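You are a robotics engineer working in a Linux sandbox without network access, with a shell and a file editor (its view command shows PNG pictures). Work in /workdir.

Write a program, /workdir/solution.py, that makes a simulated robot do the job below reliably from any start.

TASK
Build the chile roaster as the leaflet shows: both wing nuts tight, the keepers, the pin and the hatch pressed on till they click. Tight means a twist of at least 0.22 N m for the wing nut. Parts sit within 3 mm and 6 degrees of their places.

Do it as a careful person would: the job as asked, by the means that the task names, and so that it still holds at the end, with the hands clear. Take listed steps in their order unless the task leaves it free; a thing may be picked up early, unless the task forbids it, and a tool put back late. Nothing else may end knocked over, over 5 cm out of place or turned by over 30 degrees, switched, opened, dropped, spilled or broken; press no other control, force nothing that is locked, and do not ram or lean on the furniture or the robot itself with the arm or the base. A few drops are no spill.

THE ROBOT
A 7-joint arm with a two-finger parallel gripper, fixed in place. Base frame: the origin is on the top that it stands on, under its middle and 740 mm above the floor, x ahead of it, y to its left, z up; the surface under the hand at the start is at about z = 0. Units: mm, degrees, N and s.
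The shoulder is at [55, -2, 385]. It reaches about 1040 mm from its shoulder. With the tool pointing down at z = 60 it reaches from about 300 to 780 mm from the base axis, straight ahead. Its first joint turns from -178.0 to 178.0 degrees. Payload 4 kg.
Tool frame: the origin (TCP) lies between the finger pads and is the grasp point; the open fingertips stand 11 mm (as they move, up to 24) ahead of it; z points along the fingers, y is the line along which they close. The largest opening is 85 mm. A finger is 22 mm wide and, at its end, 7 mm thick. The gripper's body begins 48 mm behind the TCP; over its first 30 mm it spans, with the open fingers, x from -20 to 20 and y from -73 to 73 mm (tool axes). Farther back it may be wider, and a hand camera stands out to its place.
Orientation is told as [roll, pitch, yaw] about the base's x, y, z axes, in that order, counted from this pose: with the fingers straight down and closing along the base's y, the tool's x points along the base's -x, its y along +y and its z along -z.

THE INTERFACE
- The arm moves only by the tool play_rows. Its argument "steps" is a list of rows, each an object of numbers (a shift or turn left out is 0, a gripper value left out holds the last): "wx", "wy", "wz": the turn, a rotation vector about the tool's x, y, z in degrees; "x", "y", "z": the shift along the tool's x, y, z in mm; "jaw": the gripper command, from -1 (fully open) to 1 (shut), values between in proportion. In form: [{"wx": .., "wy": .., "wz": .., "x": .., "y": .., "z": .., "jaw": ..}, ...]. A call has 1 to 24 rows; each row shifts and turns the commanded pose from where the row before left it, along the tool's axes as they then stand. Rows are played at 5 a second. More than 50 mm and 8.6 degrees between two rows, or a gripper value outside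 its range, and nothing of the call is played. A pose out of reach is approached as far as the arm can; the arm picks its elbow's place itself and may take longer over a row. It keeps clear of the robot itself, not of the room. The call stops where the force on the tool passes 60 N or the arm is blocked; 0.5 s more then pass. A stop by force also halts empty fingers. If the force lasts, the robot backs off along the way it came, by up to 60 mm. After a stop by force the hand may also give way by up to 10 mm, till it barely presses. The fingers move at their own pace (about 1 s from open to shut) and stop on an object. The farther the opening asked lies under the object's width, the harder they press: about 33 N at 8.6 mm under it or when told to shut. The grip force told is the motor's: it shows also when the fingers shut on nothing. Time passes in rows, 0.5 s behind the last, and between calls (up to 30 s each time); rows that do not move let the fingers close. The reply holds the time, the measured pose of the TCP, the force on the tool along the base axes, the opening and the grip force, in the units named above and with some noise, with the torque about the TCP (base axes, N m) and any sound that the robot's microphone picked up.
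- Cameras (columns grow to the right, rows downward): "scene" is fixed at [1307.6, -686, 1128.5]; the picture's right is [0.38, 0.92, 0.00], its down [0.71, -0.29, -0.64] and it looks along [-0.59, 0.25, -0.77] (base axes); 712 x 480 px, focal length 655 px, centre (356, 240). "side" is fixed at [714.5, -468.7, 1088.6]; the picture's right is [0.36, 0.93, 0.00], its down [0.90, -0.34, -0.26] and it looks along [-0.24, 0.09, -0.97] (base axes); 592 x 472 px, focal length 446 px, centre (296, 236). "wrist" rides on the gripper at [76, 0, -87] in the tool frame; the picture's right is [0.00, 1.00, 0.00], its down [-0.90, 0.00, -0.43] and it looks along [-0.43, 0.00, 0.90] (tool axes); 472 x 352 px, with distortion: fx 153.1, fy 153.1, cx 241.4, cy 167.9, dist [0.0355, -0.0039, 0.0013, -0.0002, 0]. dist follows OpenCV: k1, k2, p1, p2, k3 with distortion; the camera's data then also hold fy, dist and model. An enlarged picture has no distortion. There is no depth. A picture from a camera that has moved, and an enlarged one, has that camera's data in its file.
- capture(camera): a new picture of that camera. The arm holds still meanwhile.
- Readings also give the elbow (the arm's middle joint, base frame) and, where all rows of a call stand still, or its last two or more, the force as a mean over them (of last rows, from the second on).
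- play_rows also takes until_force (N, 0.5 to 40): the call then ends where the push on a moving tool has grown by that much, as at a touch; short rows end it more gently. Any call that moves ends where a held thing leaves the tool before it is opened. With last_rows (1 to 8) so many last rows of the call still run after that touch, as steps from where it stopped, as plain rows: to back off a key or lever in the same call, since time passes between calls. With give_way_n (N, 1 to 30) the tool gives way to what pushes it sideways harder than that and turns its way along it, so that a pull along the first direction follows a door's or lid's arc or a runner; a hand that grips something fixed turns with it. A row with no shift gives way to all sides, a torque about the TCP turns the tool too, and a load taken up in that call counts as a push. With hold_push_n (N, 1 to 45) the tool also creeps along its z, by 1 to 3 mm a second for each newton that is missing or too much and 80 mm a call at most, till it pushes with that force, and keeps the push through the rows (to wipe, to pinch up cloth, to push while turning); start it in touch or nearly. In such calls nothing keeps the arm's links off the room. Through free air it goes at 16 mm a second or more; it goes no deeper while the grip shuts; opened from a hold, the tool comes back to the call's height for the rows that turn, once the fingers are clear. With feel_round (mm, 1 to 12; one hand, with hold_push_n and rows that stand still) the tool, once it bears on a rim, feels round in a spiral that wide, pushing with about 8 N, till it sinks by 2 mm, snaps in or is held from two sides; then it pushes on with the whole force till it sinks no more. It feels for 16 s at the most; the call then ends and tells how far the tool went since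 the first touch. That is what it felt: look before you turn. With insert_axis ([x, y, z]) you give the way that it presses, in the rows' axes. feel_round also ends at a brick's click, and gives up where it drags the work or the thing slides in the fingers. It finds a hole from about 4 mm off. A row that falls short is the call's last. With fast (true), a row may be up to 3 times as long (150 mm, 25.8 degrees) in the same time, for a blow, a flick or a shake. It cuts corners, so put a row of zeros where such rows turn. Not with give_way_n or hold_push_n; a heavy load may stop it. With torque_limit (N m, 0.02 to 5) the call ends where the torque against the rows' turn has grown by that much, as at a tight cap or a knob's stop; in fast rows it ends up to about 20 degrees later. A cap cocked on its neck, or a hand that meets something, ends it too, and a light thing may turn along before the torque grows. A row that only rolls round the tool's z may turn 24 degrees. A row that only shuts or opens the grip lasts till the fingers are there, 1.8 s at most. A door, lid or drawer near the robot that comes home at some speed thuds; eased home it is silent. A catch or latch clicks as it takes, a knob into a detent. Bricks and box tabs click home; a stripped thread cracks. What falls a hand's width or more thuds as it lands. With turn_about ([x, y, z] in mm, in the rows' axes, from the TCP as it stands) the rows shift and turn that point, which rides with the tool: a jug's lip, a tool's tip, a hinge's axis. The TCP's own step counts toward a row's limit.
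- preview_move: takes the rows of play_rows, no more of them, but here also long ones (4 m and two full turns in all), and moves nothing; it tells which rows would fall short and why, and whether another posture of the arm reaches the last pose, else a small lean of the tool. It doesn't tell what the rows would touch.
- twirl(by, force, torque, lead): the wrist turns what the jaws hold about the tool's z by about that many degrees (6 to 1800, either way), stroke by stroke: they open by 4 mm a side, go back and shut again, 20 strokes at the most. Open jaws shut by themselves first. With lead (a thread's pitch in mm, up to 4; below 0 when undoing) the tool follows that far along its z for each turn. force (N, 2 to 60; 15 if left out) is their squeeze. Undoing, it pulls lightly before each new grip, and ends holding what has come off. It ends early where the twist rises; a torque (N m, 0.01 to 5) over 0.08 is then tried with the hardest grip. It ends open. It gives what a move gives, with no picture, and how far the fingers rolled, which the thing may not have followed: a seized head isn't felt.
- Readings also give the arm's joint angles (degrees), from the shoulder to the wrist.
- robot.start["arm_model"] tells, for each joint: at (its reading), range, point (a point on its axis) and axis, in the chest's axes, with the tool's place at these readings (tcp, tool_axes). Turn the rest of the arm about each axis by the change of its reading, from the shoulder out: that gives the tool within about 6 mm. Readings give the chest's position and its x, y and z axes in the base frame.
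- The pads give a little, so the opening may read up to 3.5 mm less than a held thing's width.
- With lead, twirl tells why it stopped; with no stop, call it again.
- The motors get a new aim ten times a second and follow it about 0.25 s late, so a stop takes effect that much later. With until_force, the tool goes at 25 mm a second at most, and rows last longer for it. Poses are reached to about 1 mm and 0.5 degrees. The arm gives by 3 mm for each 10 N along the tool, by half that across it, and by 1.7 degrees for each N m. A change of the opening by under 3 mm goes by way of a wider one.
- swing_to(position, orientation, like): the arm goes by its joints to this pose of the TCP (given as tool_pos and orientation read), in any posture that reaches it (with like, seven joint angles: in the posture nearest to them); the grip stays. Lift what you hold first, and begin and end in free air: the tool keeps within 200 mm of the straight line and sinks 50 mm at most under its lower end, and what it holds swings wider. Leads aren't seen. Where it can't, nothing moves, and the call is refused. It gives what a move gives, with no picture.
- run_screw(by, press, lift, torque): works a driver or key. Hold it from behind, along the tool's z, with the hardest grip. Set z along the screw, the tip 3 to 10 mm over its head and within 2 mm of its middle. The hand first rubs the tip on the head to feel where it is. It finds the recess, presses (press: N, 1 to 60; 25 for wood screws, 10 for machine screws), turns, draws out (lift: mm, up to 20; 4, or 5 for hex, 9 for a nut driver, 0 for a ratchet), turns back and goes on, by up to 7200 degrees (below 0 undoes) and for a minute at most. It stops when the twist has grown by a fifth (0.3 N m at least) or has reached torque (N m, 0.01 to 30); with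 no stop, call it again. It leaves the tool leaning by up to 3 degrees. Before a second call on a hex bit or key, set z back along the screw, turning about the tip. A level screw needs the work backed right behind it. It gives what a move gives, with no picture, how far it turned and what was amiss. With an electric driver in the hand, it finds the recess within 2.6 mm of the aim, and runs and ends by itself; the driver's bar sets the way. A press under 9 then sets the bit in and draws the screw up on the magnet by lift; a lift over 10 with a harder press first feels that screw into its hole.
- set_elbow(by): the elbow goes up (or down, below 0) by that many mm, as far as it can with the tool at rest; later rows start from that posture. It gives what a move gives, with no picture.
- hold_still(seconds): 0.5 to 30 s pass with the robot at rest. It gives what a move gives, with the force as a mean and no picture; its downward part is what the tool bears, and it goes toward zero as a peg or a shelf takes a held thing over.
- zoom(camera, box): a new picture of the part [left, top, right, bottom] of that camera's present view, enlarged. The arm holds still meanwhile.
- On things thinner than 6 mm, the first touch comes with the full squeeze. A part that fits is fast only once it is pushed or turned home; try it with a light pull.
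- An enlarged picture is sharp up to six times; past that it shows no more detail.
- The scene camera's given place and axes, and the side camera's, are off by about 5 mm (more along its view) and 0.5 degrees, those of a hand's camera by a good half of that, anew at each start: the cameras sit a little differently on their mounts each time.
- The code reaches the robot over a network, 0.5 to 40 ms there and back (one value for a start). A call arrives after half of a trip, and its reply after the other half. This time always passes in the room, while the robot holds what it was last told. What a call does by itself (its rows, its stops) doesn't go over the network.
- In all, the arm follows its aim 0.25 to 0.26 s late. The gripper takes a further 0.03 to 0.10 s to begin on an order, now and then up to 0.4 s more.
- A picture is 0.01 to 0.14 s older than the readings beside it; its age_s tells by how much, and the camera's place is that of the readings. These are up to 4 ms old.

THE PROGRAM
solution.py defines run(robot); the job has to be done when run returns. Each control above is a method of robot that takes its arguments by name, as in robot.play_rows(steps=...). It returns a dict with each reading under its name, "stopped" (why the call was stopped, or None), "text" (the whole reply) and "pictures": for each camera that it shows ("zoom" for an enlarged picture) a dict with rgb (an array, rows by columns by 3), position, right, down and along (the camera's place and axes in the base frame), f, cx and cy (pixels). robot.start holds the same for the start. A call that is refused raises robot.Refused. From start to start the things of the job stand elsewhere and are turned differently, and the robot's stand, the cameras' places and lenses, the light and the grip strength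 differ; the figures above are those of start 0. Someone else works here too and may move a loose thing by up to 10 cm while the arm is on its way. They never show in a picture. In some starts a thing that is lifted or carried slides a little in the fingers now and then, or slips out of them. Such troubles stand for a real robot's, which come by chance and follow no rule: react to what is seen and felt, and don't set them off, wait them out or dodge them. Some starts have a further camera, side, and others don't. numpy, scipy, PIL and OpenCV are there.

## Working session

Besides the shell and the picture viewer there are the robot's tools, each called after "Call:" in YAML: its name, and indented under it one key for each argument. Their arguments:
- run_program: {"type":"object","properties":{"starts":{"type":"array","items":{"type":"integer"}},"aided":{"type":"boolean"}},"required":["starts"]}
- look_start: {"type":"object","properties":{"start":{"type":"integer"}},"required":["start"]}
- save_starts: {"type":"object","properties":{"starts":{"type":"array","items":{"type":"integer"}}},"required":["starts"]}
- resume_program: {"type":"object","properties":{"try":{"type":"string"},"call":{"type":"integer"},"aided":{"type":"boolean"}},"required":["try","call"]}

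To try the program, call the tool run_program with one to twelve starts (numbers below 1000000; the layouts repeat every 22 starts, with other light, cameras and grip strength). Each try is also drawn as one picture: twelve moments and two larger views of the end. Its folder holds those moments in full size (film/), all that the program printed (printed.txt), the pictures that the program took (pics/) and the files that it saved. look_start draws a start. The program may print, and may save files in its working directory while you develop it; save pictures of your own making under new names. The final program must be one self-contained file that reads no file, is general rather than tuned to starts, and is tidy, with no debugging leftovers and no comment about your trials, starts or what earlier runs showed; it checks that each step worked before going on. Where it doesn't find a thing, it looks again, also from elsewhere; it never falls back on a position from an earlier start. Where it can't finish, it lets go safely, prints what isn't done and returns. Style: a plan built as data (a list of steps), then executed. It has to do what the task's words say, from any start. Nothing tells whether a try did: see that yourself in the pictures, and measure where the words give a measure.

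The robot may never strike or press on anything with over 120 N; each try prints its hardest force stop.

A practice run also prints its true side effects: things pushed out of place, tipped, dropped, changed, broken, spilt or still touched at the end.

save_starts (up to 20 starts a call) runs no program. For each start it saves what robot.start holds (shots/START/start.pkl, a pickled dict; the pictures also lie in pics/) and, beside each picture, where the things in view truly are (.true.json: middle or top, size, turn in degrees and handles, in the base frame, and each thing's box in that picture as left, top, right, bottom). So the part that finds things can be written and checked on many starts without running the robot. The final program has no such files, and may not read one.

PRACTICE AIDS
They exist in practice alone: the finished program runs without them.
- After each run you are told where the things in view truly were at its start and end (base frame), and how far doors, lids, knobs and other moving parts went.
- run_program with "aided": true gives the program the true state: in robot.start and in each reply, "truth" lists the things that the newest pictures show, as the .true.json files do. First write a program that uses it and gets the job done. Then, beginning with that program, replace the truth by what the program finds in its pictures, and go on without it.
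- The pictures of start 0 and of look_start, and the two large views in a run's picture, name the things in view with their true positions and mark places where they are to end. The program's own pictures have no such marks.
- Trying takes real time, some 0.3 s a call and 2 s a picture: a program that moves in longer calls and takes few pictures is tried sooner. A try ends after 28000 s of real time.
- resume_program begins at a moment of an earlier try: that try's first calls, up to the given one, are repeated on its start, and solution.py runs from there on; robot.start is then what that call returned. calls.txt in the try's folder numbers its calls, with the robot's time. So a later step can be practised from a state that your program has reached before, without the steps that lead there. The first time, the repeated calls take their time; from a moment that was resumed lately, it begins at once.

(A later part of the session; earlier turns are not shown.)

```bash
cd /workdir; cat src/d_arm.py src/e_cell.py
```

```text
# ----------------------------------------------------------------------------
# The arm: its postures, and the robot's controls told in poses.
# ----------------------------------------------------------------------------

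SHOULDER = np.array([60.0, 0.0, 385.0])
UPPER_ARM, FOREARM, WRIST = 420.8, 314.4, 309.5
DOWN = np.diag([-1.0, 1.0, -1.0, 1.0])
LINKS = [Shape([("steel", lathe([(start, 52), (length + 40, 52)], 2, n=8))], step=20)
         for start, length in ((0, UPPER_ARM), (-40, FOREARM))]
MAST_AZIMUTH = 84    # the upper arm keeps to this side of the mast on the stand


class Setback(Exception):
    """Something didn't go as planned; the step may be tried again."""


def link_poses(q):
    """The poses of the upper arm, the forearm and the tool at these joint angles."""
    upper = shift(SHOULDER) @ turn(Z, q[0]) @ turn(Y, q[1])
    fore = upper @ shift(0, 0, UPPER_ARM) @ turn(Z, -q[2]) @ turn(Y, q[3])
    wrist = fore @ shift(0, 0, FOREARM) @ turn(Z, -q[4]) @ turn(Y, q[5])
    return upper, fore, wrist @ turn(Z, 180 - q[6]) @ shift(0, 0, WRIST)


def flipped(q):
    """The other posture of the wrist that gives the same pose."""
    return np.r_[q[:4], wrap(q[4] + 180), -q[5], wrap(q[6] + 180)]


def akin(q, like):
    """Of the two postures of the wrist, the one nearer to this."""
    return q if like is None else min(q, flipped(q), key=lambda option: norm(option - like))


def posture(tool):
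    """Joint angles that reach this pose with the elbow as high as the mast allows, or None."""
    reach = apply(tool, (0, 0, -WRIST)) - SHOULDER
    span, line = norm(reach), unit(reach)
    if not 255 < span < 724 or norm(reach[:2]) < 200:
        return None
    along = (UPPER_ARM ** 2 - FOREARM ** 2 + span ** 2) / (2 * span)
    up = np.sqrt(UPPER_ARM ** 2 - along ** 2) * unit(Z - line * line[2])
    for swivel in range(0, 61, 6):
        elbow = along * line + apply(turn(line, swivel), up)
        q1, q2 = np.degrees(np.arctan2(elbow[1], elbow[0])), angle_between(elbow, Z)
        if q1 < MAST_AZIMUTH:
            break
    else:
        return None
    upper = turn(Z, q1) @ turn(Y, q2)
    fore = (reach - elbow) @ upper[:3, :3]
    q3, q4 = np.degrees(np.arctan2(-fore[1], fore[0])), angle_between(fore, Z)
    M = inverse(upper @ turn(Z, -q3) @ turn(Y, q4)) @ tool
    q5, q6 = -np.degrees(np.arctan2(M[1, 2], M[0, 2])), angle_between(M[:3, 2], Z)
    q7 = -np.degrees(np.arctan2(-M[2, 1], M[2, 0]))
    q = np.array([q1, q2, q3, q4, q5, q6, q7])
    q = flipped(q) if abs(q5) > 110 else q
    return q if abs(q[2]) < 90 and abs(q[5]) < 112 and abs(q[6]) < 166 else None


def roll(q):
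    """How far the hand is rolled from the forearm."""
    return q[6] + q[4] * np.cos(np.radians(q[5]))


def jaw_for(width):
    return float(np.clip(1 - width / 42.5, -1, 1))


class Arm:
    """pose is the measured pose of the tool and aim the commanded one; sounds lists the catches heard to take or give."""

    def __init__(self, robot):
        self.robot, self.sounds = robot, []
        self.take(robot.start)

    @property
    def is_empty(self):
        """Whether the fingers have shut on nothing."""
        return self.width < 1.5

    def take(self, reply, aim=None):
        self.reply, self.stopped = reply, reply["stopped"]
        self.pose = shift(reply["tool_pos"])
        self.pose[:3, :3] = Rotation.from_euler("xyz", reply["orientation"], degrees=True).as_matrix() @ DOWN[:3, :3]
        self.aim = self.pose if aim is None or self.stopped else aim
        self.joints, self.width = np.array(reply["joint angles"]), reply["width"]
        self.force = np.array(reply.get("mean force", reply["ft_force"]), float)
        self.torque = np.array(reply["wrist_torque"])
        self.sounds += re.findall("snap|click|pop", " ".join(re.findall("(?m)^heard:.*", reply["text"])))
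        for line in re.findall("(?m)^heard:.*", reply["text"]): note("HEARD", line)

    def follow(self, poses, rest=0, widths=(), **options):
        """Plays one row to each pose, the first ones with these openings; returns whether none was stopped."""
        poses, rows = [self.aim, *poses] + [poses[-1]] * rest, []
        for before, after in zip(poses, poses[1:]):
            step = inverse(before) @ after
            rows.append(dict(zip(("x", "y", "z", "wx", "wy", "wz"), np.r_[step[:3, 3], rotvec(step)].round(4).tolist())))
        for row, width in zip(rows, widths):
            row["jaw"] = jaw_for(width)
        for first in range(0, len(rows), 24):
            self.take(self.robot.play_rows(steps=rows[first:first + 24], **options), poses[:first + 25][-1])
            if self.stopped:
                return False
        return True

    def line(self, goal, stride=35.0, rest=0, **options):
        distance, angle = apart(self.aim, goal)
        count = int(max(distance / stride, angle / 8.2)) + 1
        return self.follow([blend(self.aim, goal, (i + 1) / count) for i in range(count)], rest, **options)

    def move(self, goal, stride=35.0, rest=0, **options):
        """A straight move that is expected to meet nothing."""
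        if not self.line(goal, stride, rest, **options):
            raise Setback(f"a move was stopped ({self.stopped})")

    def swing(self, goal, like):
        orientation = Rotation.from_matrix((goal @ DOWN)[:3, :3]).as_euler("xyz", degrees=True)
        try:
            self.take(self.robot.swing_to(position=goal[:3, 3].tolist(), orientation=orientation.tolist(),
                                          like=like.tolist()), goal)
        except self.robot.Refused:
            return False
        if self.stopped:
            raise Setback(f"a swing was stopped ({self.stopped})")
        return True

    def open(self, width):
        self.take(self.robot.play_rows(steps=[{"jaw": jaw_for(width)}]), self.aim)

    def shut(self):
        self.open(0)

    def press(self, way, force, rows=5, **options):
        """Pushes along way with this force."""
        axis = (way @ self.aim[:3, :3]).tolist()
        self.take(self.robot.play_rows(steps=[{"z": 0}] * rows, hold_push_n=force, insert_axis=axis, **options))

    def links(self):
        return list(zip(LINKS, link_poses(self.joints)))


# ----------------------------------------------------------------------------
# The work cell: where things are, what is free, and how the hand gets about.
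# ----------------------------------------------------------------------------

ALL_CLEAR = 135      # nothing of the kit stands this high on the table
OPEN = 32            # the hand swings only when it is this far from everything
LATTICE = 20.0       # the step of the search for a way out of a tight place


@dataclass(eq=False)
class Thing:
    """host is what it is fitted to, if anything."""
    kind: str
    pose: np.ndarray
    host: object = None

    @property
    def shape(self):
        return SHAPES[self.kind]

    @property
    def middle(self):
        return apply(self.pose, self.shape.middle)

    @property
    def corners(self):
        return apply(self.pose, self.shape.corners)

    @property
    def lean(self):
        """How far it is rolled about its x axis."""
        return np.degrees(np.arcsin(self.pose[2, 1]))

    @property
    def lies_flat(self):
        """Whether it is in one of its usual rests on the table."""
        rests = FIRM_RESTS[self.kind] + OTHER_RESTS[self.kind]
        return any(norm(rest[2, :3] - self.pose[2, :3]) < 0.03 and abs(rest[2, 3] - self.pose[2, 3]) < 1.5 for rest in rests)


def lowest(shapes):
    return min(apply(pose, shape.corners)[:, 2].min() for shape, pose in shapes)


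def hand_at(width, whole=True):
    return make_hand(int(np.clip(round(width), 0, 85)), whole)


class Cell:
    """held is the thing in the fingers and in_hand its pose in the tool frame."""

    def __init__(self, robot):
        self.robot, self.arm = robot, Arm(robot)
        self.things = [Thing("stand", np.eye(4))]
        self.held, self.in_hand, self.table = None, None, None

    def every(self, kind):
        return [thing for thing in self.things if thing.kind == kind]

    def one(self, kind):
        return self.every(kind)[0]

    def scenery(self, *but):
        return [(thing.shape, thing.pose) for thing in self.things if thing not in but]

    def move(self, thing, pose):
        """Notes a new pose of a thing, and so of all that is fitted to it."""
        for other in self.things:
            if other.host is thing:
                self.move(other, pose @ inverse(thing.pose) @ other.pose)
        thing.pose = pose

    def moving(self, tool):
        """The shapes that go along with the tool."""
        shapes = [(hand_at(self.arm.width), tool)]
        return shapes + [(self.held.shape, tool @ self.in_hand)] if self.held else shapes

    def room(self, shapes, within, skip=()):
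        """How near these shapes come to anything on the table, if nearer than within."""
        things = [thing for thing in self.things if thing is not self.held and thing not in skip]
        middles, radii = np.array([thing.middle for thing in things]), [thing.shape.radius for thing in things]
        for shape, pose in shapes:
            for i in np.flatnonzero(shape.distance(apply(inverse(pose), middles)) - radii < within):
                within = gap(shape, pose, things[i].shape, things[i].pose, within)
                if within <= 0:
                    return within
        return within

    def note_table(self):
        """Notes what is known to be table top: all between the things that stand on it."""
        points = [thing.middle for thing in self.things]
        points += [corner for kind in ("base", "leaflet") for corner in self.one(kind).corners if corner[2] < 15]
        self.table = ConvexHull(np.array(points)[:, :2]).equations

    def inside(self, points):
        """How far within the known table top these points are."""
        return -(points[:, :2] @ self.table[:, :2].T + self.table[:, 2]).max(1)

    def spot_costs(self, thing, spots, margin=12):
        """How cramped, how near the table's edge and how hard to reach each of these places is for the thing."""
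        inside, points = self.inside(spots), np.c_[spots, np.full(len(spots), 12)]
        room = np.min([other.shape.distance(apply(inverse(other.pose), points)) for other in self.things if other is not thing], 0)
        cost = np.maximum(0, 70 + thing.shape.radius - room) / 25 + np.maximum(0, 60 - inside) / 25
        cost += ((norm(spots - SHOULDER[:2]) - 500) / 170) ** 2
        return np.where((inside > margin) & (room > (thing.shape.high - thing.shape.low).min() / 2 + 10), cost, np.inf)

    def free_spots(self, thing, count=4):
        """The best places to put the thing down, well apart, each with its cost."""
        grid = np.mgrid[-200:800:20, -700:700:20].reshape(2, -1).T
        cost, spots = self.spot_costs(thing, grid), []
        while len(spots) < count and cost.min() < np.inf:
            spots.append((cost.min(), grid[cost.argmin()]))
            cost[norm(grid - spots[-1][1]) < 100] = np.inf
        return spots

    def behind(self, q):
        """How far the elbow, the wrist or the tool reach into the unseen room behind the leaflet."""
        _, fore, tool = link_poses(q)
        depths = apply(inverse(self.one("leaflet").pose), [SHOULDER, fore[:3, 3], *apply(tool, [(0, 0, 0), (0, 0, -WRIST)])])[:, 1]
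        return depths[1:].max() - max(depths[0] + 60, 110)

    def arm_is_free(self, q, allowance=0.0):
        """Whether the arm keeps clear of the things on the table; the robot itself minds its stand."""
        forearm = [(LINKS[1], link_poses(q)[1])]
        return self.behind(q) < allowance and lowest(forearm) > 20 and self.room(forearm, 12, self.every("stand")) >= 12

    def can_reach(self, tool):
        q = posture(tool)
        return q is not None and self.arm_is_free(q)

    def line_is_free(self, start, goal):
        """Whether a straight move keeps clear; at its ends it may be as near to things as they are."""
        distance, angle = apart(start, goal)
        ends = [self.room(self.moving(end), 12) for end in (start, goal)]
        near = np.array([2, 4, 6.5]) / max(distance, 14)
        for t in [*near[:3 * (ends[0] < 12)], *np.linspace(0, 1, int(distance / 9 + angle / 8) + 3)[1:-1]]:
            margin = min(12, ends[0] + 0.05 * t * distance, ends[1] + 0.05 * (1 - t) * distance) - 1
            margin = max(margin, 0.1) if min(ends) > 0.1 else margin
            shapes = self.moving(blend(start, goal, t))
            if self.room(shapes, 12) < margin or lowest(shapes) < -1:
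                return False
        return True

    def way_out(self, tool, level):
        """Poses that lead in straight moves from this one into the open, with all over this level; None if there are none."""
        floor, start = lowest(self.moving(tool)), self.room(self.moving(tool), OPEN)
        least, order, seen = min(2.5, max(start - 0.5, min(start, 0.1))), itertools.count(), set()
        queue = [(0, 0, 0, (0, 0, 0), [], False)]
        while queue and len(seen) < 250:
            *_, cost, node, path, in_reach = heapq.heappop(queue)
            pose = shift(LATTICE * np.array(node)) @ tool
            if node in seen or in_reach and not self.can_reach(pose):
                continue
            room = self.room(self.moving(pose), OPEN)
            if path and (room < least or not self.line_is_free(path[-1], pose)):
                continue
            seen.add(node)
            path, in_reach = [*path, pose], self.can_reach(pose)
            if room >= OPEN and floor + LATTICE * node[2] >= level and (in_reach or not any(node)):
                return self.straightened(path)
            for step in itertools.product((-1, 0, 1), (-1, 0, 1), (0, 1)):
                after, spent = tuple(np.add(node, step)), cost + norm(np.array(step, float)) * (1 + max(0, 10 - room) / 5)
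                rest = max(0, (level - floor) / LATTICE - after[2]) + (OPEN - room) / LATTICE
                heapq.heappush(queue, (spent + 2 * rest, next(order), spent, after, path, in_reach))
        return None

    def straightened(self, path):
        """The path without the corners that can be cut."""
        for i in range(len(path) - 1, 1, -1):
            if self.line_is_free(path[0], path[i]) and all(self.can_reach(blend(path[0], path[i], t)) for t in (0.3, 0.6)):
                return [path[0], *self.straightened(path[i:])]
        return [path[0], *self.straightened(path[1:])] if len(path) > 2 else path

    def swing_is_free(self, first, last):
        allowance = max(0.0, self.behind(first)) + 20
        for q in np.linspace(first, last, int(np.abs(last - first).max() / 3) + 2):
            shapes = self.moving(link_poses(q)[2])
            if lowest(shapes) < 30 or self.room(shapes, OPEN) < OPEN - 8 or not self.arm_is_free(q, allowance):
                return False
        return True

    def wrist_follows(self, goal):
        """Whether a straight move leads smoothly to the goal's own posture."""
        q, path = self.arm.joints, [posture(blend(self.arm.pose, goal, t)) for t in (0.25, 0.5, 0.75, 1)]
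        for step in path:
            if step is None or abs(roll(akin(step, q)) - roll(q)) > 75:
                return False
            q = akin(step, q)
        return q is path[-1] and abs(self.arm.joints[2]) < 40

    def travel(self, goal, rest=2):
        """Takes the tool to the goal: straight if that is near and free, else up, across and down."""
        arm = self.arm
        distance, angle = apart(arm.pose, goal)
        if distance < 170 and angle < 125 and self.wrist_follows(goal) and self.line_is_free(arm.pose, goal):
            return arm.move(goal, rest=rest)
        for level in range(ALL_CLEAR if distance > 150 else 55, 440, 40):
            out, into = self.way_out(arm.pose, level), self.way_out(goal, level)
            if not out or not into or posture(goal) is None:
                break
            for pose in out[1:]:
                arm.move(pose, 30, rest=1)
            last = akin(posture(into[-1]), posture(goal))
            note("  way", level, len(out), len(into), arm.joints.round(), last.round())
            if self.swing_is_free(arm.joints, last):
                self.swing(last)
                for pose in into[-2:0:-1]:
                    arm.move(pose, 20, rest=1)
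                return arm.move(goal, rest=rest)
        raise Setback("there is no free way for the arm")

    def swing(self, last):
        """Goes by the joints to this posture, in stages, and by straight moves where the robot won't swing."""
        arm = self.arm
        stages = np.linspace(arm.joints, last, int(abs(last[0] - arm.joints[0]) / 50) + 2)
        for first, q in zip(stages, stages[1:]):
            if not arm.swing(link_poses(q)[2], q):
                for step in np.linspace(first, q, int(np.abs(q - first).max() / 25) + 2)[1:]:
                    arm.move(link_poses(step)[2])
```

```bash
cd /workdir; cat src/g_eyes.py src/j_plan.py
```

```text
# ----------------------------------------------------------------------------
# Looking: enlarged pictures of things, and their poses from these.
# ----------------------------------------------------------------------------

IN_FINGERS = (4, 8, 3, 1.5, 0.6, 3)
DRUM_PLAY = (10, 0.1, 0.2, 1.0, 0.5, 0.2)
LOCALLY = (0.01, 0.01, 0.01, 1.5, 1.5, 1.5)     # how far a corrected fixed camera may be off in one enlarged picture
SEEN, WELL_SEEN, PLAIN = 0.5, 0.6, 0.85         # shares of a thing's edges that lie on edges in the pictures


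def stitch(tiles, f):
    """One picture of focal length f from a square of overlapping enlarged ones, evened out in brightness."""
    low = np.array([[-np.array([t["cx"], t["cy"]]) * f / t["f"] for t in row] for row in tiles])
    high = low + [[np.array(t["rgb"].shape[1::-1]) * f / t["f"] for t in row] for row in tiles]
    corner = np.array([low[:, 0, 0].max(), low[0, :, 1].max()])
    width, height = (np.array([high[:, -1, 0].min(), high[-1, :, 1].min()]) - corner).astype(int)
    canvas = np.zeros((height, width, 3), np.float16)
    for tile, start, end in zip(itertools.chain(*tiles), (low - corner).reshape(-1, 2), (high - corner).reshape(-1, 2)):
        (left, top), (right, bottom), ratio = np.maximum(start, 0).astype(int), end.astype(int), f / tile["f"]
        window = canvas[top:bottom, left:right]
        to = np.c_[ratio * np.eye(2), start - (left, top) + (ratio - 1) / 2]
        part = cv2.warpAffine(np.float32(tile["rgb"]) + 1, to, window.shape[1::-1], borderMode=cv2.BORDER_REPLICATE)
        shared = (window[..., 1] > 0) & (np.abs(part[..., 1] - 130) < 85)
        window[:] = part * (np.median(window[shared] / part[shared], 0) if shared.sum() > 50 else 1)
    canvas *= np.mean([tile["rgb"].mean() for tile in itertools.chain(*tiles)]) / canvas.mean(dtype=float)
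    return {**tiles[0][0], "rgb": np.minimum(canvas, 255), "f": f, "cx": -corner[0], "cy": -corner[1]}


class Eyes:
    def __init__(self, cell):
        self.cell, self.arm = cell, cell.arm
        pictures = cell.robot.start["pictures"]
        self.fixed = [name for name in pictures if name != "wrist"]
        self.cameras = {name: Camera((0.6, 0.6, 0.6, 5, 5, 10), 0.35) for name in self.fixed}
        self.cameras["wrist"] = Camera((0.3, 0.3, 0.3, 3, 3, 4))
        self.whole = {name: View(pictures[name], self.cameras[name]) for name in pictures}
        self.mount = inverse(self.arm.pose) @ self.whole["wrist"].given

    def prospect(self, name, tool=None):
        """The whole view that a camera would have, with what of the robot stands in it."""
        view, tool = self.whole[name], self.arm.pose if tool is None else tool
        view.blockers = [(hand_at(self.arm.width, name != "wrist"), tool)]
        if name == "wrist":
            view.given = tool @ self.mount
        else:
            view.blockers += self.arm.links()
        return view

    def enlarged(self, name, corner, size):
        area = np.r_[corner, corner + size].round().astype(int).tolist()
        return self.cell.robot.zoom(camera=name, box=area)["pictures"]["zoom"]

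    def zoom(self, name, points, margin=8.0):
        """An enlarged picture that holds these points and a margin of so many mm."""
        whole = self.prospect(name)
        pixels, depth = whole.project(points)
        low, high = np.clip([pixels.min(0), pixels.max(0)], 0, whole.size)
        size = whole.size * np.clip(((high - low + 2 * margin * whole.f / np.median(depth)) / whole.size).max(), 1 / 6, 1)
        corner = np.clip((low + high - size) / 2, 0, whole.size - size)
        camera = self.cameras[name] if name == "wrist" else replace(self.cameras[name], doubt=LOCALLY)
        return View(self.enlarged(name, corner, size), camera, whole.blockers)

    def panorama(self, name):
        """A fixed camera's whole view, or the hand's view over its fingers, enlarged tile by tile."""
        whole = self.prospect(name)
        across, down = ((0.165, 0.485), (0, 0.325)) if name == "wrist" else ((0, 0.325, 0.65),) * 2
        tiles = [[self.enlarged(name, whole.size * (u, v), 0.35 * whole.size) for u in across] for v in down]
        return View(stitch(tiles, whole.f / 0.35), self.cameras[name], whole.blockers)

    def share_seen(self, name, thing, tool=None):
        """How much of the thing's outline the camera has in plain sight."""
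        view = self.prospect(name, tool)
        points = apply(thing.pose, thing.shape.cloud[::4])
        return np.mean(view.contains(view.project(points)[0]) & view.unblocked(points, self.cell.scenery(thing)))

    def close_ups(self, thing, margin, points=None):
        """Pictures of the thing, or of these points on it, from each fixed camera that sees it and last from the hand."""
        names = [name for name in self.fixed if self.share_seen(name, thing) > 0.25]
        return [self.zoom(name, thing.corners if points is None else points, margin) for name in [*names, "wrist"]]

    def go_and_see(self, thing, distance, floor=40, spins=range(-150, 151, 30)):
        """Goes to the handiest pose over this floor from which the hand's camera sees the thing; returns whether it did."""
        cell, options = self.cell, []
        aside = cross(unit((thing.middle - SHOULDER) * (1, 1, 0)), Z)
        for tilt, spin in itertools.product((0, 20, 40, 55, -20), spins):
            tool = turn(aside, tilt) @ frame(aside, -Z) @ turn(Z, spin)
            tool = placed(tool, thing.middle - apply(tool, apply(self.mount, (0, -0.2 * distance, distance))))
            q = posture(tool)
            if q is not None:
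                steep = angle_between(apply(tool, self.mount[:3, 3]) - thing.middle, Z)
                options.append((np.abs(q - self.arm.joints).max() / 60 + (steep / 25) ** 2, tool))
        for _, tool in sorted(options, key=lambda option: option[0]):
            shapes, margin = cell.moving(tool), 25 if floor < 100 else 50
            if lowest(shapes) > floor and cell.room(shapes, margin) >= margin and cell.can_reach(tool):
                if self.share_seen("wrist", thing, tool) > 0.5:
                    cell.travel(tool)
                    return True
        return False

    def come_to_see(self, thing):
        """Moves the hand, by a little if that will do, to where its camera sees the thing from near."""
        cell, here = self.cell, self.arm.pose
        over = thing.corners[:, 2].max() - lowest(cell.moving(here))
        options = []
        for x, y, z in itertools.product((0, -35, 35, -70), (0, -30, 30), (14, 45)):
            move = (over + z) * Z + (here[:3, :2] @ (x, y)) * (1, 1, 0)
            if norm(here[:2, 3] + move[:2] - thing.middle[:2]) < 110:
                options.append((norm(move) / 400 - self.share_seen("wrist", thing, shift(move) @ here), shift(move) @ here))
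        for cost, tool in sorted(options, key=lambda option: option[0]):
            if cost < -0.45 and cell.can_reach(tool) and cell.room(cell.moving(tool), 4) >= 4 and cell.line_is_free(here, tool):
                return self.arm.move(tool, rest=2)
        if not any(self.go_and_see(thing, distance) for distance in (180, 230, 300)):
            raise Setback(f"there is no place from which to see the {thing.kind}")

    def refit(self, thing, views, doubt, guesses=None, reach=6.0, **options):
        """The best fit from the thing's pose or from these poses, of which the first is the likeliest."""
        bodies = []
        for guess in guesses or [thing.pose]:
            bodies.append(Body(thing.shape, guess, doubt, **options))
            fit(bodies[-1:], views, self.cell.scenery(thing), reach=reach)
            if bodies[-1].support > PLAIN:
                break
        trace(thing.kind, sorted(bodies, key=lambda body: -body.support - 0.06 * (body is bodies[0]))[:1], views, [thing.pose], len(bodies))
        return max(bodies, key=lambda body: body.support + 0.06 * (body is bodies[0]))

    def refit_build(self, views):
        """Finds the base again, near or farther off, by all that is fast on it; returns whether it was seen."""
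        cell, base, bodies = self.cell, self.cell.one("base"), []
        fast = [thing for thing in cell.things if thing.host and thing.kind in ("upright", "spreader", "keeper")]
        riders = [(thing.shape, inverse(base.pose) @ thing.pose) for thing in fast]
        for doubt in (3, 8, 16):
            bodies.append(Body(base.shape, base.pose, (0.01, 0.01, doubt / 5, doubt, doubt, 0.01), riders=riders))
            fit(bodies[-1:], views, cell.scenery(base, *fast), [view.camera for view in views if view.camera.doubt is LOCALLY], 2 * doubt)
            if bodies[-1].support > 0.7:
                break
        body = max(bodies, key=lambda body: body.support)
        trace("build", [body], views, [base.pose], len(bodies))
        if body.support > SEEN:
            cell.move(base, body.pose)
        return body.support > SEEN

    def confirm(self, thing):
        """Finds a loose thing again from where the hand is, or gives it up as lost."""
        if thing.lies_flat:
            body = self.refit(thing, [self.zoom("wrist", thing.corners, 12)], ON_TABLE, reach=8)
        if not thing.lies_flat or body.support < PLAIN:
            body = self.refit(thing, self.close_ups(thing, 12), (4, 4, 6, 4, 4, 1), reach=8)
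        thing.pose = body.pose
        if body.support < WELL_SEEN:
            self.cell.things.remove(thing)
            raise Setback(f"the {thing.kind} isn't where it was")

    def examine(self, drum):
        """Finds how the drum lies in its forks; returns the views of it."""
        self.come_to_see(drum)
        views = self.close_ups(drum, 15)
        self.refit_build(views)
        guesses = [drum.pose @ turn(X, angle) for angle in (0, 7, -7, 15, -15, 24, -24)]
        body = self.refit(drum, views, DRUM_PLAY, guesses, axes=drum.pose[:3, :3])
        if body.support < 0.4:
            raise Setback("the drum isn't seen in its forks")
        self.cell.move(drum, body.pose)
        return views

    def inspect(self, thing, station):
        """Finds a part that was let go at or over its station, if need be by a search round it, or gives it up as lost."""
        cell, doubt = self.cell, (4, 4, 6, 1.5, 1.5, 2)
        thing.pose = station.pose
        self.come_to_see(thing)
        views = self.close_ups(thing, 25)
        self.refit_build(views)
        guesses = [shift(-share * station.stroke * station.way) @ station.pose @ turn(station.along, angle)
                   for angle in (0, 25, -25, 55, -55, 90) for share in (0, 0.4, 0.8)]
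        body = self.refit(thing, views, doubt, guesses)
        if body.support < 0.7:
            if any(self.go_and_see(thing, distance, ALL_CLEAR) for distance in (230, 300)):
                views += self.close_ups(thing, 40)
            found = locate(thing.kind, [Clues(view, [], 0.7) for view in views], cell.scenery(thing),
                           lambda points: points[:, 2] > 0, scattered(thing.shape, station.pose))[1]
            body = self.refit(thing, views, doubt, guesses[:1] + [body.pose] + [found] * (found is not None))
        thing.pose = body.pose
        if body.support < WELL_SEEN:
            cell.things.remove(thing)
            raise Setback(f"the {thing.kind} isn't seen at its place")

    def sight(self):
        """Finds the thing in the fingers, and what it goes on, in the same pictures."""
        cell, thing, tool = self.cell, self.cell.held, self.arm.pose
        views = self.close_ups(thing, 25)
        if not self.refit_build(views):
            raise Setback("the base isn't where it was")
        pads = (0, 0, tip_reach(self.arm.width) - 7)
        guesses = [shift(0, 0, -slide) @ tool @ turn_about(pads, Y, swing) @ cell.in_hand
                   for swing in (0, -15, 15, -35, 35, -60, 60) for slide in (0, 7)]
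        body = self.refit(thing, views, IN_FINGERS, guesses, axes=tool[:3, :3], pivot=apply(inverse(cell.in_hand), pads))
        if body.support < (WELL_SEEN if apart(body.pose, guesses[0])[1] < 10 else PLAIN):
            raise Setback(f"the {thing.kind} isn't seen well in the fingers")
        thing.pose, cell.in_hand = body.pose, inverse(tool) @ body.pose


# ----------------------------------------------------------------------------
# The plan, in the leaflet's order. Left and right are as the leaflet shows them.
# ----------------------------------------------------------------------------


@dataclass(eq=False)
class TakeStock:
    name: str

    def do(self, fitter):
        fitter.survey.begin()
        fitter.parts[self.name] = fitter.cell.one("base")


@dataclass(eq=False)
class Fit:
    """Puts a part at its place in the host's frame, going in by stroke. twins: turns about its z that fit alike."""
    name: str
    kind: str
    host: str
    place: np.ndarray
    stroke: float
    twins: tuple = (0,)
    along: np.ndarray = field(default_factory=lambda: -Z)
    click: bool = False
    slides: bool = False

    def do(self, fitter):
        fitter.mount(self)


@dataclass(eq=False)
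class Tighten:
    name: str
    nut: str

    def do(self, fitter):
        nut = fitter.parts.pop(self.nut)
        try:
            fitter.jobs.setdefault(nut, NutJob(fitter, nut)).run()
        finally:
            if nut in fitter.cell.things:
                fitter.parts[self.nut] = nut
        fitter.parts[self.name] = nut


@dataclass(eq=False)
class Touch:
    """A finishing touch to a fitted part by one of the fitter's skills; it isn't tried again after a setback."""
    name: str
    skill: object
    part: str

    def do(self, fitter):
        fitter.parts[self.name] = None
        self.skill(fitter, fitter.parts[self.part])


@dataclass(eq=False)
class TidyUp:
    name: str

    def do(self, fitter):
        fitter.put_holder_back()
        fitter.parts[self.name] = None


@dataclass(eq=False)
class Secure:
    """Presses these parts again for as long as fewer clicks than theirs have held."""
    name: str
    clicked: tuple

    def do(self, fitter):
        def loosened():
            return len(fitter.arm.sounds) - 2 * fitter.arm.sounds.count("pop") < len(self.clicked)

        for name in self.clicked:
            if loosened():
                fitter.press_again(fitter.parts[name])
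        if loosened():
            raise Setback("a part that came loose doesn't click again")
        fitter.parts[self.name] = None


ON_FOOT = SEAT @ shift(0, 0, THREAD) @ turn(Z, 10)
ON_FORK = shift(FORK_X - STUD_X, 0, KEEPER_Z - PLATE_TOP)
CLICKED = ("left keeper", "right keeper", "linch pin", "hatch")
PLAN = [
    TakeStock("base"),
    Fit("left upright", "upright", "base", turn(Z, 180) @ shift(STUD_X, 0, PLATE_TOP), 18),
    Fit("right upright", "upright", "base", shift(STUD_X, 0, PLATE_TOP), 18),
    Fit("left wing nut", "nut", "left upright", ON_FOOT, 8, (0, 180)),
    Tighten("tightening the left wing nut", "left wing nut"),
    Fit("right wing nut", "nut", "right upright", ON_FOOT, 8, (0, 180)),
    Tighten("tightening the right wing nut", "right wing nut"),
    Fit("flame spreader", "spreader", "base", shift(0, 0, PLATE_TOP), 12, (0, 180)),
    Fit("drum", "drum", "base", shift(0, 0, AXLE_Z), 25),
    Fit("left keeper", "keeper", "left upright", ON_FORK, 12, (0, 180), click=True),
    Fit("right keeper", "keeper", "right upright", ON_FORK, 12, (0, 180), click=True),
    Fit("crank", "crank", "drum", shift(HUB_X, 0, 0), 35, along=-X, slides=True),
    Touch("setting the crank true", Fitter.set_true, "crank"),
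    Fit("linch pin", "pin", "drum", shift(HOLE_X, 0, -9.9), 15, range(0, 360, 30), click=True),
    Fit("hatch", "hatch", "drum", shift(0, 0, 38.9), 8, (0, 180), click=True),
    Secure("making sure of the clicks", CLICKED),
    Touch("turning the hatch uppermost", Fitter.level, "hatch"),
    Secure("making sure of the clicks once more", CLICKED),
    TidyUp("leaving the holder where it stood"),
]


def run(robot):
    fitter, setbacks, troubled = begin(robot), collections.Counter(), False
    while todo := [step for step in PLAN if step.name not in fitter.parts]:
        step = todo[0]
        if setbacks[step.name] >= 8 or sum(setbacks.values()) >= 30:
            break
        try:
            if troubled and fitter.parts:
                fitter.recover()
            save(fitter, step.name)
            step.do(fitter)
            troubled = False
        except Exception as trouble:
            note_trace(trouble)
            print(f"{step.name}: {trouble}")
            note("SETBACK", step.name, trouble)
            setbacks[step.name] += 1
            troubled = True
    for _ in range(3 * bool(fitter.parts)):
            fitter.empty_hand()
            break
    print("Not done: " + ", ".join(step.name for step in todo) if todo else "The roaster is built.")
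```

```bash
cd /workdir; cat src/i_nut.py; cat dev/dry.py dev/t_rests.py dev/build.py
```

```text
# ----------------------------------------------------------------------------
# Wing nuts. The upright leaves no room to twirl the hand, so the nut goes down
# by short strokes, each with the hold that suits the way its wings stand.
# ----------------------------------------------------------------------------

PITCH, THREAD = 1.0, 6.0
SEAT = shift(0, 0, FOOT_TOP - PLATE_TOP)     # of a nut on its upright
SNUG, FELT, FIRM, TIGHT = 0.13, 0.17, 0.27, 0.35     # N m
STIFFENING = 0.007           # a snug nut gains at least so many N m for each degree
HUB_LAG = 23.0               # the wings trail a hold on the hub by this angle
LIFT = 21.0


@dataclass(eq=False)
class Hold:
    """pose: the tool in the nut's frame. gain: how far the nut turns beyond the hand. bears: the twist that it can give."""
    pose: np.ndarray
    opening: float
    cost: float
    gain: float
    bears: float
    press: float = 0.0

    def at(self, angle):
        """The tool over the seat. The weak hold on one wing leans out as it nears the upright."""
        lean = 0 if self.bears > SNUG else np.clip(abs(angle) - 52, 0, 42)
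        return turn(Z, angle) @ turn_about((14, 0, 17.5), Y, lean) @ self.pose


def make_holds():
    """Holds on one wing, pressing on both wings, on hub and wing, and across the wings so that shutting turns the nut."""
    holds = []
    for side in (0, 180):
        def tips(lag, out, up, lean, width):
            return turn(Z, -lag) @ shift(out, 0, up) @ turn(Y, lean) @ turn(Z, side) @ DOWN @ shift(0, 0, -tip_reach(width))

        holds.append(Hold(tips(0, 19.8, 11, 0, 3), 13, 0, 0, SNUG))
        holds.append(Hold(tips(0, 10, 12.9, 0, 3), 13, 8, -16, TIGHT, press=10))
        for lean, out, up in ((0, 8, 3), (8, 8, 3.7), (15, 8, 4.8), (22, 7, 6), (30, 5, 7.4)):
            holds.append(Hold(tips(15, out, up, lean, 14), 24, lean / 3, -10, TIGHT if lean > 10 else FIRM))
        for lean, (lag, opening) in itertools.product((0, 8, 15, 22), ((86, 43), (77, 43), (66, 42), (54, 39), (40, 33))):
            gain = (lag - HUB_LAG) * np.clip((82 - lag) / 20, 0, 1)
            holds.append(Hold(tips(lag, 0, 4.5 + lean / 10, lean, 14), opening, lean / 2 + max(0, lag - 66), gain, FIRM))
    return holds


HOLDS = make_holds()


class NutJob:
    """Runs down and tightens one nut.

    failures counts each hold's strokes that failed or left it short of tight; drags those, by their start, that moved the base.
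    """

    def __init__(self, fitter, nut):
        self.cell, self.arm, self.eyes, self.nut = fitter.cell, fitter.arm, fitter.eyes, nut
        self.roll_at, self.failures, self.drags = functools.cache(self.roll_at), collections.Counter(), collections.Counter()
        self.tightness = self.turned = 0.0

    @property
    def seat(self):
        return self.nut.host.pose @ SEAT

    @property
    def level(self):
        """The seat, raised to where the nut now is."""
        return self.seat @ shift(0, 0, self.height(self.nut.pose))

    def height(self, pose):
        return np.clip((inverse(self.seat) @ pose)[2, 3], 0, THREAD + 1)

    def angle(self, pose):
        """How far this pose is turned about the stud."""
        pose = inverse(self.seat) @ pose
        return np.degrees(np.arctan2(-pose[0, 1], pose[1, 1]))

    def look(self):
        """Finds the build and the way the wings stand; returns whether the nut was seen."""
        eyes, nut, bodies = self.eyes, self.nut, []
        views = [eyes.zoom("wrist", apply(self.seat, box((-30, 22), (-36, 36), (0, 25))), 0)]
        eyes.refit_build(views)
        for extra in range(0, 180, 15):
            bodies.append(Body(nut.shape, nut.pose @ turn(Z, extra), (0.1, 0.1, 10, 0.25, 0.25, 1)))
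            fit(bodies[-1:], views, self.cell.scenery(nut), reach=3)
            if bodies[-1].support > 0.85:
                break
        body = max(bodies, key=lambda body: body.support)
        trace("nut", [body], views, [nut.pose])
        if body.support > 0.6:
            nut.pose = self.seat @ shift(0, 0, self.height(blend(nut.pose, body.pose, 0.25))) @ turn(Z, self.angle(body.pose))
        return body.support > 0.6

    def find_nut(self):
        self.eyes.come_to_see(self.nut)
        if not self.look() and not any(self.eyes.go_and_see(self.nut, distance) and self.look() for distance in (190, 260)):
            if self.turned < 360:
                self.cell.things.remove(self.nut)
            raise Setback("the nut isn't seen on its stud")

    def roll_at(self, hold, angle):
        """The hand's roll with this hold on the nut at this angle; None if there is no room."""
        tool = self.seat @ hold.at(angle)
        opened = hand_at(hold.opening)
        if self.cell.can_reach(tool) and self.cell.can_reach(shift(0, 0, LIFT + THREAD) @ tool):
            if self.cell.room([(opened, tool), (opened, shift(0, 0, LIFT) @ tool)], 1.5, [self.nut]) >= 1.5:
                return roll(posture(tool))
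        return None

    def best_stroke(self, snug):
        """The hold that turns the nut farthest, or a snug one hardest, with the angles where its stroke starts and ends."""
        options = []
        for hold, start in itertools.product(HOLDS, wrap(self.angle(self.nut.pose) + np.array([0, 180]))):
            end = first = 4 * int(np.ceil(start / 4 - 0.35))
            if (hold.bears == SNUG if snug else hold.press) or self.roll_at(hold, first) is None:
                continue
            while self.roll_at(hold, end - 4) is not None and abs(self.roll_at(hold, end - 4) - self.roll_at(hold, end)) < 60:
                end -= 4
            if start - end > 5 and self.cell.can_reach(shift(0, 0, LIFT) @ self.level @ hold.at(start)):
                worth = start - end + hold.gain
                if snug:
                    worth = min(start - end + min(0, hold.gain), 35) + 18 * (hold.bears == TIGHT)
                else:
                    worth *= 0.7 ** self.drags[hold, round(start / 45)] ** 2
                detour = abs(self.roll_at(hold, first) - roll(self.arm.joints)) / (40 if snug else 12)
                options.append((worth - hold.cost - detour - 12 * self.failures[hold], hold, start, end))
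        if not options:
            raise Setback("there is no room to turn the nut")
        return max(options, key=lambda option: option[0])[1:]

    def twist(self):
        return (self.arm.torque + cross(self.arm.pose[:3, 3] - self.seat[:3, 3], self.arm.force) / 1000)[2]

    def wrench(self, hold, path, angle, end):
        """Turns a snug nut on in small steps while the hold lasts; returns the angle reached and the most twist held."""
        arm, twists = self.arm, []
        while (hold.press or arm.width > 11) and angle - 3 >= end and sum(twists[-3:]) < 3 * TIGHT:
            angle -= 3
            arm.follow([path(angle)], rest=2)
            twists.append(self.twist())
            note("  ", angle, twists[-1], arm.width, arm.force)
        for _ in range(4):
            arm.follow([arm.aim])
            twists.append(self.twist())
        note("  rest", twists[-4:])
        return angle, np.convolve(twists, np.full(4, 0.25), "valid").max()

    def stroke(self, hold, start, end):
        """Turns the nut until it is tight or the stroke ends; returns the twist that it took, if it is snug."""
        arm, nut, level = self.arm, self.nut, self.level

        def path(angle, up=-hold.press):
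            return shift(0, 0, up) @ level @ hold.at(angle)

        def arc(first, last, stride, *up):
            return thinned([path(angle, *up) for angle in np.linspace(first, last, 90)], stride)

        if abs(arm.width - hold.opening) > 3:
            arm.open(hold.opening)
        self.cell.travel(path(start, LIFT), rest=1)
        angle, twist = start, 0.0
        if arm.line(path(start, 0), 5, until_force=6):
            widths = [*np.arange(hold.opening - 5, 6, -5), 0, 0]
            shutting = [path(start - 0.2 * i, 0) for i in range(1, len(widths) + 1)]
            pressing = [path(start - 0.2 * len(widths), -depth) for depth in np.arange(2, hold.press + 1, 2)]
            turning = arc(start - 0.2 * len(widths), end, 4.2 if self.drags[hold, round(start / 45)] else 8.2)
            arm.follow(shutting + pressing + turning, widths=widths, torque_limit=SNUG)
            angle = start - 120 + wrap(self.angle(arm.pose) - self.angle(path(start)) + 120)
            note("stroke", HOLDS.index(hold), start, end, "to", angle, "w", arm.width, arm.force, "q3", arm.joints[2], arm.stopped and arm.stopped[:50])
            if "torque" in (arm.stopped or ""):
                angle, twist = self.wrench(hold, path, angle, end) if hold.bears > SNUG else (angle, SNUG)
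                note("twist", twist)
            turned = start - angle + hold.gain * np.clip((36 - arm.width) / 21, 0, 1) ** 0.5
            nut.pose = level @ shift(0, 0, -turned / 360 * PITCH) @ turn(Z, start - turned)
            self.turned += turned
            if hold.press:
                arm.line(path(angle + 6, 0), 3)
            arm.open(min(hold.opening, arm.width + 10))
        else:
            note("landed", arm.force)
        square = start - ((self.angle(path(start)) + 90) % 180 - 90)
        back = np.clip(square if hold.bears > SNUG else 0, angle, start)
        arm.follow([path(angle, LIFT / 2), path(angle, LIFT), path(angle, LIFT), *arc(angle, back, 16, LIFT)], fast=True)
        return twist

    def is_tight(self, twist, turned):
        """Judges by the twist that a stroke met, or by an earlier one and how far the nut has turned since."""
        if twist < FELT and turned > 8:
            self.tightness = 0.0
        elif self.tightness > FELT:
            self.tightness += STIFFENING * min(turned, 12)
        self.tightness = max(self.tightness, twist)
        note("tightness", self.tightness, twist, turned) if twist else 0
        return self.tightness >= max(FIRM, 0.32 - 0.01 * self.failures.total())

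    def run(self):
        twist = 0.0
        self.roll_at.cache_clear()
        self.find_nut()
        for _ in range(80):
            seat, (hold, start, end) = self.seat, self.best_stroke(twist > 0.6 * SNUG or self.tightness > FELT)
            try:
                twist = self.stroke(hold, start, end)
            except Setback:
                self.failures[hold] += 2
                raise
            self.find_nut()
            note("nut at", self.angle(self.nut.pose), self.height(self.nut.pose), "total", self.turned, "drag", apart(seat, self.seat)[0])
            if self.is_tight(twist, (start - self.angle(self.nut.pose) + 30) % 180 - 30):
                return
            self.failures[hold] += twist > FELT
            self.drags[hold, round(start / 45)] += apart(seat, self.seat)[0] > 1.7
        raise Setback("the nut doesn't get tight")
"""dry run: planning only, with a kinematic stand-in for the robot"""
exec(open('/workdir/dev/core.py').read())
from truth import truth
import traceback
class Again(Exception): pass
class Fake:
    class Refused(Exception): pass
    def __init__(s,start): s.start=start; s.t=0
    def reply(s,stopped=None):
        o=Rotation.from_matrix((s.pose@DOWN)[:3,:3]).as_euler('xyz',degrees=True)
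        return dict(time=s.t,tool_pos=s.pose[:3,3].tolist(),orientation=o.tolist(),ft_force=[0,0,0],wrist_torque=[0,0,0],width=s.width,stopped=stopped,text='',**{'joint angles':list(s.q)})
    def check(s,what):
        c=s.f.cell; sh=[(hand_at(s.width),s.pose)]
        r=c.room(sh,1,s.skip())
        if c.held and not s.inserting: r=min(r,c.room([(c.held.shape,s.pose@c.in_hand)],1,[t for t in c.things if apart(c.held.pose,s.pose@c.in_hand)[0]<45 and False]) if apart(s.f.source.pose,s.pose@c.in_hand)[0]>s.f.source.stroke+5 else 1)
        if r<0.3:
            s.warn.add(f'{s.step}:{what}:touch')
            note('TOUCH',what,r,[(t.kind,gap(*sh[0],t.shape,t.pose,3),c.held and gap(c.held.shape,s.pose@c.in_hand,t.shape,t.pose,3)) for t in c.things if t is not c.held and min(gap(*sh[0],t.shape,t.pose,3),gap(c.held.shape,s.pose@c.in_hand,t.shape,t.pose,3) if c.held else 3)<1])
        if not c.arm_is_free(s.q,60): s.warn.add(f'{s.step}:{what}:arm')
    def skip(s): return s.target
    def play_rows(s,steps,**o):
        assert 1<=len(steps)<=24
        for r in steps:
            d=np.array([r.get(k,0) for k in 'xyz']); w=np.array([r.get(k,0) for k in ('wx','wy','wz')]); m=3 if o.get('fast') else 1
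            assert norm(d)<=50*m and (norm(w)<=8.6*m or norm(w[:2])<1e-3 and abs(w[2])<=24),(r,o)
            s.pose=s.pose@shift(d)@turn(w); s.t+=max(.2,norm(d)/25 if 'until_force' in o else 0)
            if 'jaw' in r: s.width=max((1-r['jaw'])*42.5,s.stop_at if r['jaw']>0.99 or s.width>=s.stop_at>0 else 0)
            q=posture(s.pose)
            if q is None: s.warn.add(f'{s.step}:unreach'); note('UNREACH',s.q,s.pose[:3,3])
            else:
                if abs(roll(q)-roll(s.q))>100: s.warn.add(f'{s.step}:rolljump'); note('ROLLJUMP',s.q,q)
                if norm(q-s.q)>100: note('JUMP',s.q,q,sys._getframe(2).f_code.co_name,sys._getframe(3).f_code.co_name)
                s.q=min(q,flipped(q),key=lambda x:norm(x-s.q))
            if norm(d)+norm(w)>0: s.check(sys._getframe(3).f_code.co_name+'/'+sys._getframe(4).f_code.co_name)
        s.t+=.5
        return s.reply()
    def swing_to(s,position,orientation,like):
        s.t+=np.abs(np.array(like)-s.q).max()/25+.5; s.q=np.array(like); s.pose=link_poses(s.q)[2]
        s.pose=placed(ORIGIN,position); s.pose[:3,:3]=Rotation.from_euler('xyz',orientation,degrees=True).as_matrix()@DOWN[:3,:3]
        return s.reply()
def setup(layout,ck=None):
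    run=[r for r in sorted(glob.glob('runs/03[5-9]_start*')) if int(r.split('start')[1])%22==layout][0]
    d=pickle.load(open(ck or sorted(glob.glob(run+'/ck_*.pkl'))[0],'rb'))
    r=Fake(d['start']); f=Fitter(r); restore(f,d); f.cell.note_table(); r.f=f; r.pose=d['aim']; r.q=posture(r.pose); r.width=85.; r.stop_at=0; r.warn=set(); r.target=[]; r.inserting=False; r.step=''; r.routes=[]
    f.arm.take(r.reply(),r.pose); _F[0]=f
    e=f.eyes; e.confirm=lambda t:None; e.sight=lambda:None
    e.examine=lambda t:e.come_to_see(t)
    def inspect(t,st): t.pose=st.pose; e.come_to_see(t); r.inserting=False; r.target=[]
    e.inspect=inspect
    pick=f.pick
    def pick2(t): r.stop_at=f.grip.width; r.target=[t]; r.inserting=False; r.routes.append(f"{angle_between((t.pose@f.grip.pose)[:3,2],-Z):.0f}>{angle_between((f.goal.pose@f.grip.pose)[:3,2],-Z):.0f}"); pick(t)
    f.pick=pick2
    def push(st,force,past,*a,**k):
        r.inserting=True; f.arm.line(shift(st.way*f.offset(st)[0])@f.arm.aim,2.5,until_force=force); f.arm.sounds+=['snap']; return 0
    f.push=push
    shove=f.shove
    def shove2(ts):
        r.stop_at=0; r.target=list(ts); n=len(f.cell.things); s=[(t,next(f.shoves(t),None)) for t in ts]; shove(ts)
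        if all(x[1] is None for x in s):
            if ts[0] in f.cell.things: r.routes.append('holder'); raise Again()
            f.cell.things.append(ts[0])
        elif len(f.cell.things)<n:
            t,(tool,mv)=[x for x in s if x[1] is not None][0]; t.pose=shift(mv-7*unit(mv))@t.pose; f.cell.things.append(t); r.routes.append(f'shove{angle_between(tool[:3,2],-Z):.0f}/{angle_between(mv,(SHOULDER-t.middle)*(1,1,0)):.0f}'); raise Again()
    f.shove=shove2
    return r,f
def nutjob(r,f,step,seat):
    nut=f.parts[step.nut]; j=NutJob(f,nut); j.look=lambda:True; n=0; used=collections.Counter(); r.target=[nut]; r.inserting=True
    stroke=j.stroke
    while j.turned<400 and n<25:
        j.find_nut(); h,a,b=j.best_stroke(False); r.stop_at=3 if h.bears==SNUG else 14; stroke(h,a,b); n+=1
    out=f'{n/j.turned*180:.1f}/half'
    bad=''
    for a in range(-90,90,15):
        nut.pose=j.seat@turn(Z,a)
        try: h,s0,s1=j.best_stroke(True); bad+=('P' if h.press else 'T' if h.bears==TIGHT else 'c' if h.gain>=0 else 'h').swapcase() if s0-s1+min(0,h.gain)<25 else ('P' if h.press else 'T' if h.bears==TIGHT else 'C' if h.gain>=0 else 'H')
        except Setback: bad+='-'
    f.parts[step.name]=nut
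    return out+':'+bad.replace('C','C')
if __name__=='__main__':
  LOG[0]=open('/dev/null','w') if '-v' not in sys.argv else sys.stdout
  for L in [int(a) for a in sys.argv[1:] if a.isdigit()]:
    r,f=setup(L); out=[]; t0=time.time(); T=true_things(truth(L))
    err=[(min([norm((o.middle-t.middle)) for o in T if o.kind==t.kind] or [0]),t.kind) for t in f.cell.things if t.kind not in ('stand','leaflet')]
    out.append('err%.1f%s'%max(err))
    for st in PLAN[1:]:
        r.step=st.name.replace(' ','_'); r.routes=[]; t1=time.time()
        try:
            if isinstance(st,Tighten):
                if '-n' in sys.argv: out.append(nutjob(r,f,st,0))
                else: f.parts[st.name]=f.parts[st.nut]; f.parts[st.nut].pose=f.parts[st.nut].pose@shift(0,0,-6)
            elif isinstance(st,Secure): r.stop_at=0; r.target=[f.parts[n] for n in st.clicked]; [f.press_again(t) for t in r.target]
            elif isinstance(st,Touch):
                t=f.parts[st.part]; r.target=[t]; r.stop_at=f.grip.width; pl=inverse(t.host.pose)@t.pose; t.pose=t.pose@turn(Y,4.5*(t.kind=='crank')); f.steer(t,pl); t.pose=t.host.pose@pl
            elif isinstance(st,TidyUp): st.do(f); out+=r.routes
            elif isinstance(st,Fit):
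                for _ in range(7):
                    with contextlib.suppress(Again): st.do(f); break
                else: raise Setback('shoves')
                out.append(st.kind[:3]+':'+','.join(r.routes))
        except Setback as e:
            out.append(f'[{st.name}: {e} {r.routes}]')
            if '-v' in sys.argv: traceback.print_exc()
            if isinstance(st,Fit):
                t=f.cell.held or [t for t in f.cell.every(st.kind) if not t.host][0]; f.cell.held=None
                t.host=f.parts[st.host]; t.pose=t.host.pose@st.place; f.parts[st.name]=t
        if time.time()-t1>8: out[-1]+=f'({time.time()-t1:.0f}s)'
    print(L,*out,f'sim {r.t:.0f}',*sorted(r.warn),flush=True)
import sys; A=sys.argv[1:]; sys.argv=['x']
exec(open('/workdir/dev/dry.py').read().split("if __name__")[0])
RUN='044_start137'
cks=sorted(glob.glob(f'runs/{RUN}/ck_*.pkl'),key=lambda p:float(p.split('ck_')[1][:-4]))
tags={}
for p in cks: tags.setdefault(pickle.load(open(p,'rb'))['tag'],p)
for name in ('right upright','right wing nut','flame spreader','drum','right keeper','crank','linch pin','hatch'):
    step=[s for s in PLAN if s.name==name][0]
    if A and step.kind not in A: continue
    r,f=setup(5,tags[name]); c=f.cell
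    t=[t for t in c.every(step.kind) if not t.host][0]; spot=c.free_spots(t)[0][1]
    goals=[Station(f.parts[step.host],step.place@turn(Z,a),step.along,step.stroke) for a in step.twins]
    for rest in FIRM_RESTS[step.kind]+OTHER_RESTS[step.kind]:
        out=[]; t0=time.time()
        for yaw in (10,100,190,280):
            t.pose=shift(*spot,0)@turn(Z,yaw)@rest
            try: out.append('%.0f'%f.route(t,goals)[0])
            except Setback: out.append('--')
        print(step.kind,rest[2,:3].round(2).tolist(),*out,'%.0fs'%(time.time()-t0),flush=True)
"""concatenates src/*.py into a self-contained file without the dev hooks"""
import ast,glob,sys,re
HEAD='''"""Builds the chile roaster as its leaflet shows.

Every part is found by fitting its shape to the edges in enlarged pictures, and again in the fingers before it goes in.
The steps are listed in PLAN at the end. Each checks its result by sight, force or sound; after a setback the table is
surveyed anew and the step is tried again.
"""

'''
text=''.join(open(f).read() for f in sorted(glob.glob('/workdir/src/*.py')))
HOOKS={'note','trace','note_trace','keep_views','save','DBG.append'}
def hook(n):
    if isinstance(n,ast.Expr):
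        v=n.value.body if isinstance(n.value,ast.IfExp) else n.value
        return isinstance(v,ast.Call) and ast.unparse(v.func) in HOOKS
    return isinstance(n,ast.For) and all(map(hook,n.body))
drop=set()
for n in ast.walk(ast.parse(text)):
    if hook(n): drop|=set(range(n.lineno,n.end_lineno+1))
    if isinstance(n,ast.If) and n.orelse and all(map(hook,n.orelse)): drop.add(n.orelse[0].lineno-1)
text=''.join(l for i,l in enumerate(text.splitlines(True),1) if i not in drop).replace('begin(robot)','Fitter(robot)')
text=HEAD+text
compile(text,'solution.py','exec')
assert not re.search(r'\b(note|trace|DBG|keep_views|save|pickle|open)\(',text.replace('.open(','').replace('def open(',''))
open(sys.argv[1] if len(sys.argv)>1 else '/workdir/solution.py','w').write(text)
print(len(text.splitlines()),'lines; longest',max(map(len,text.splitlines())))
```

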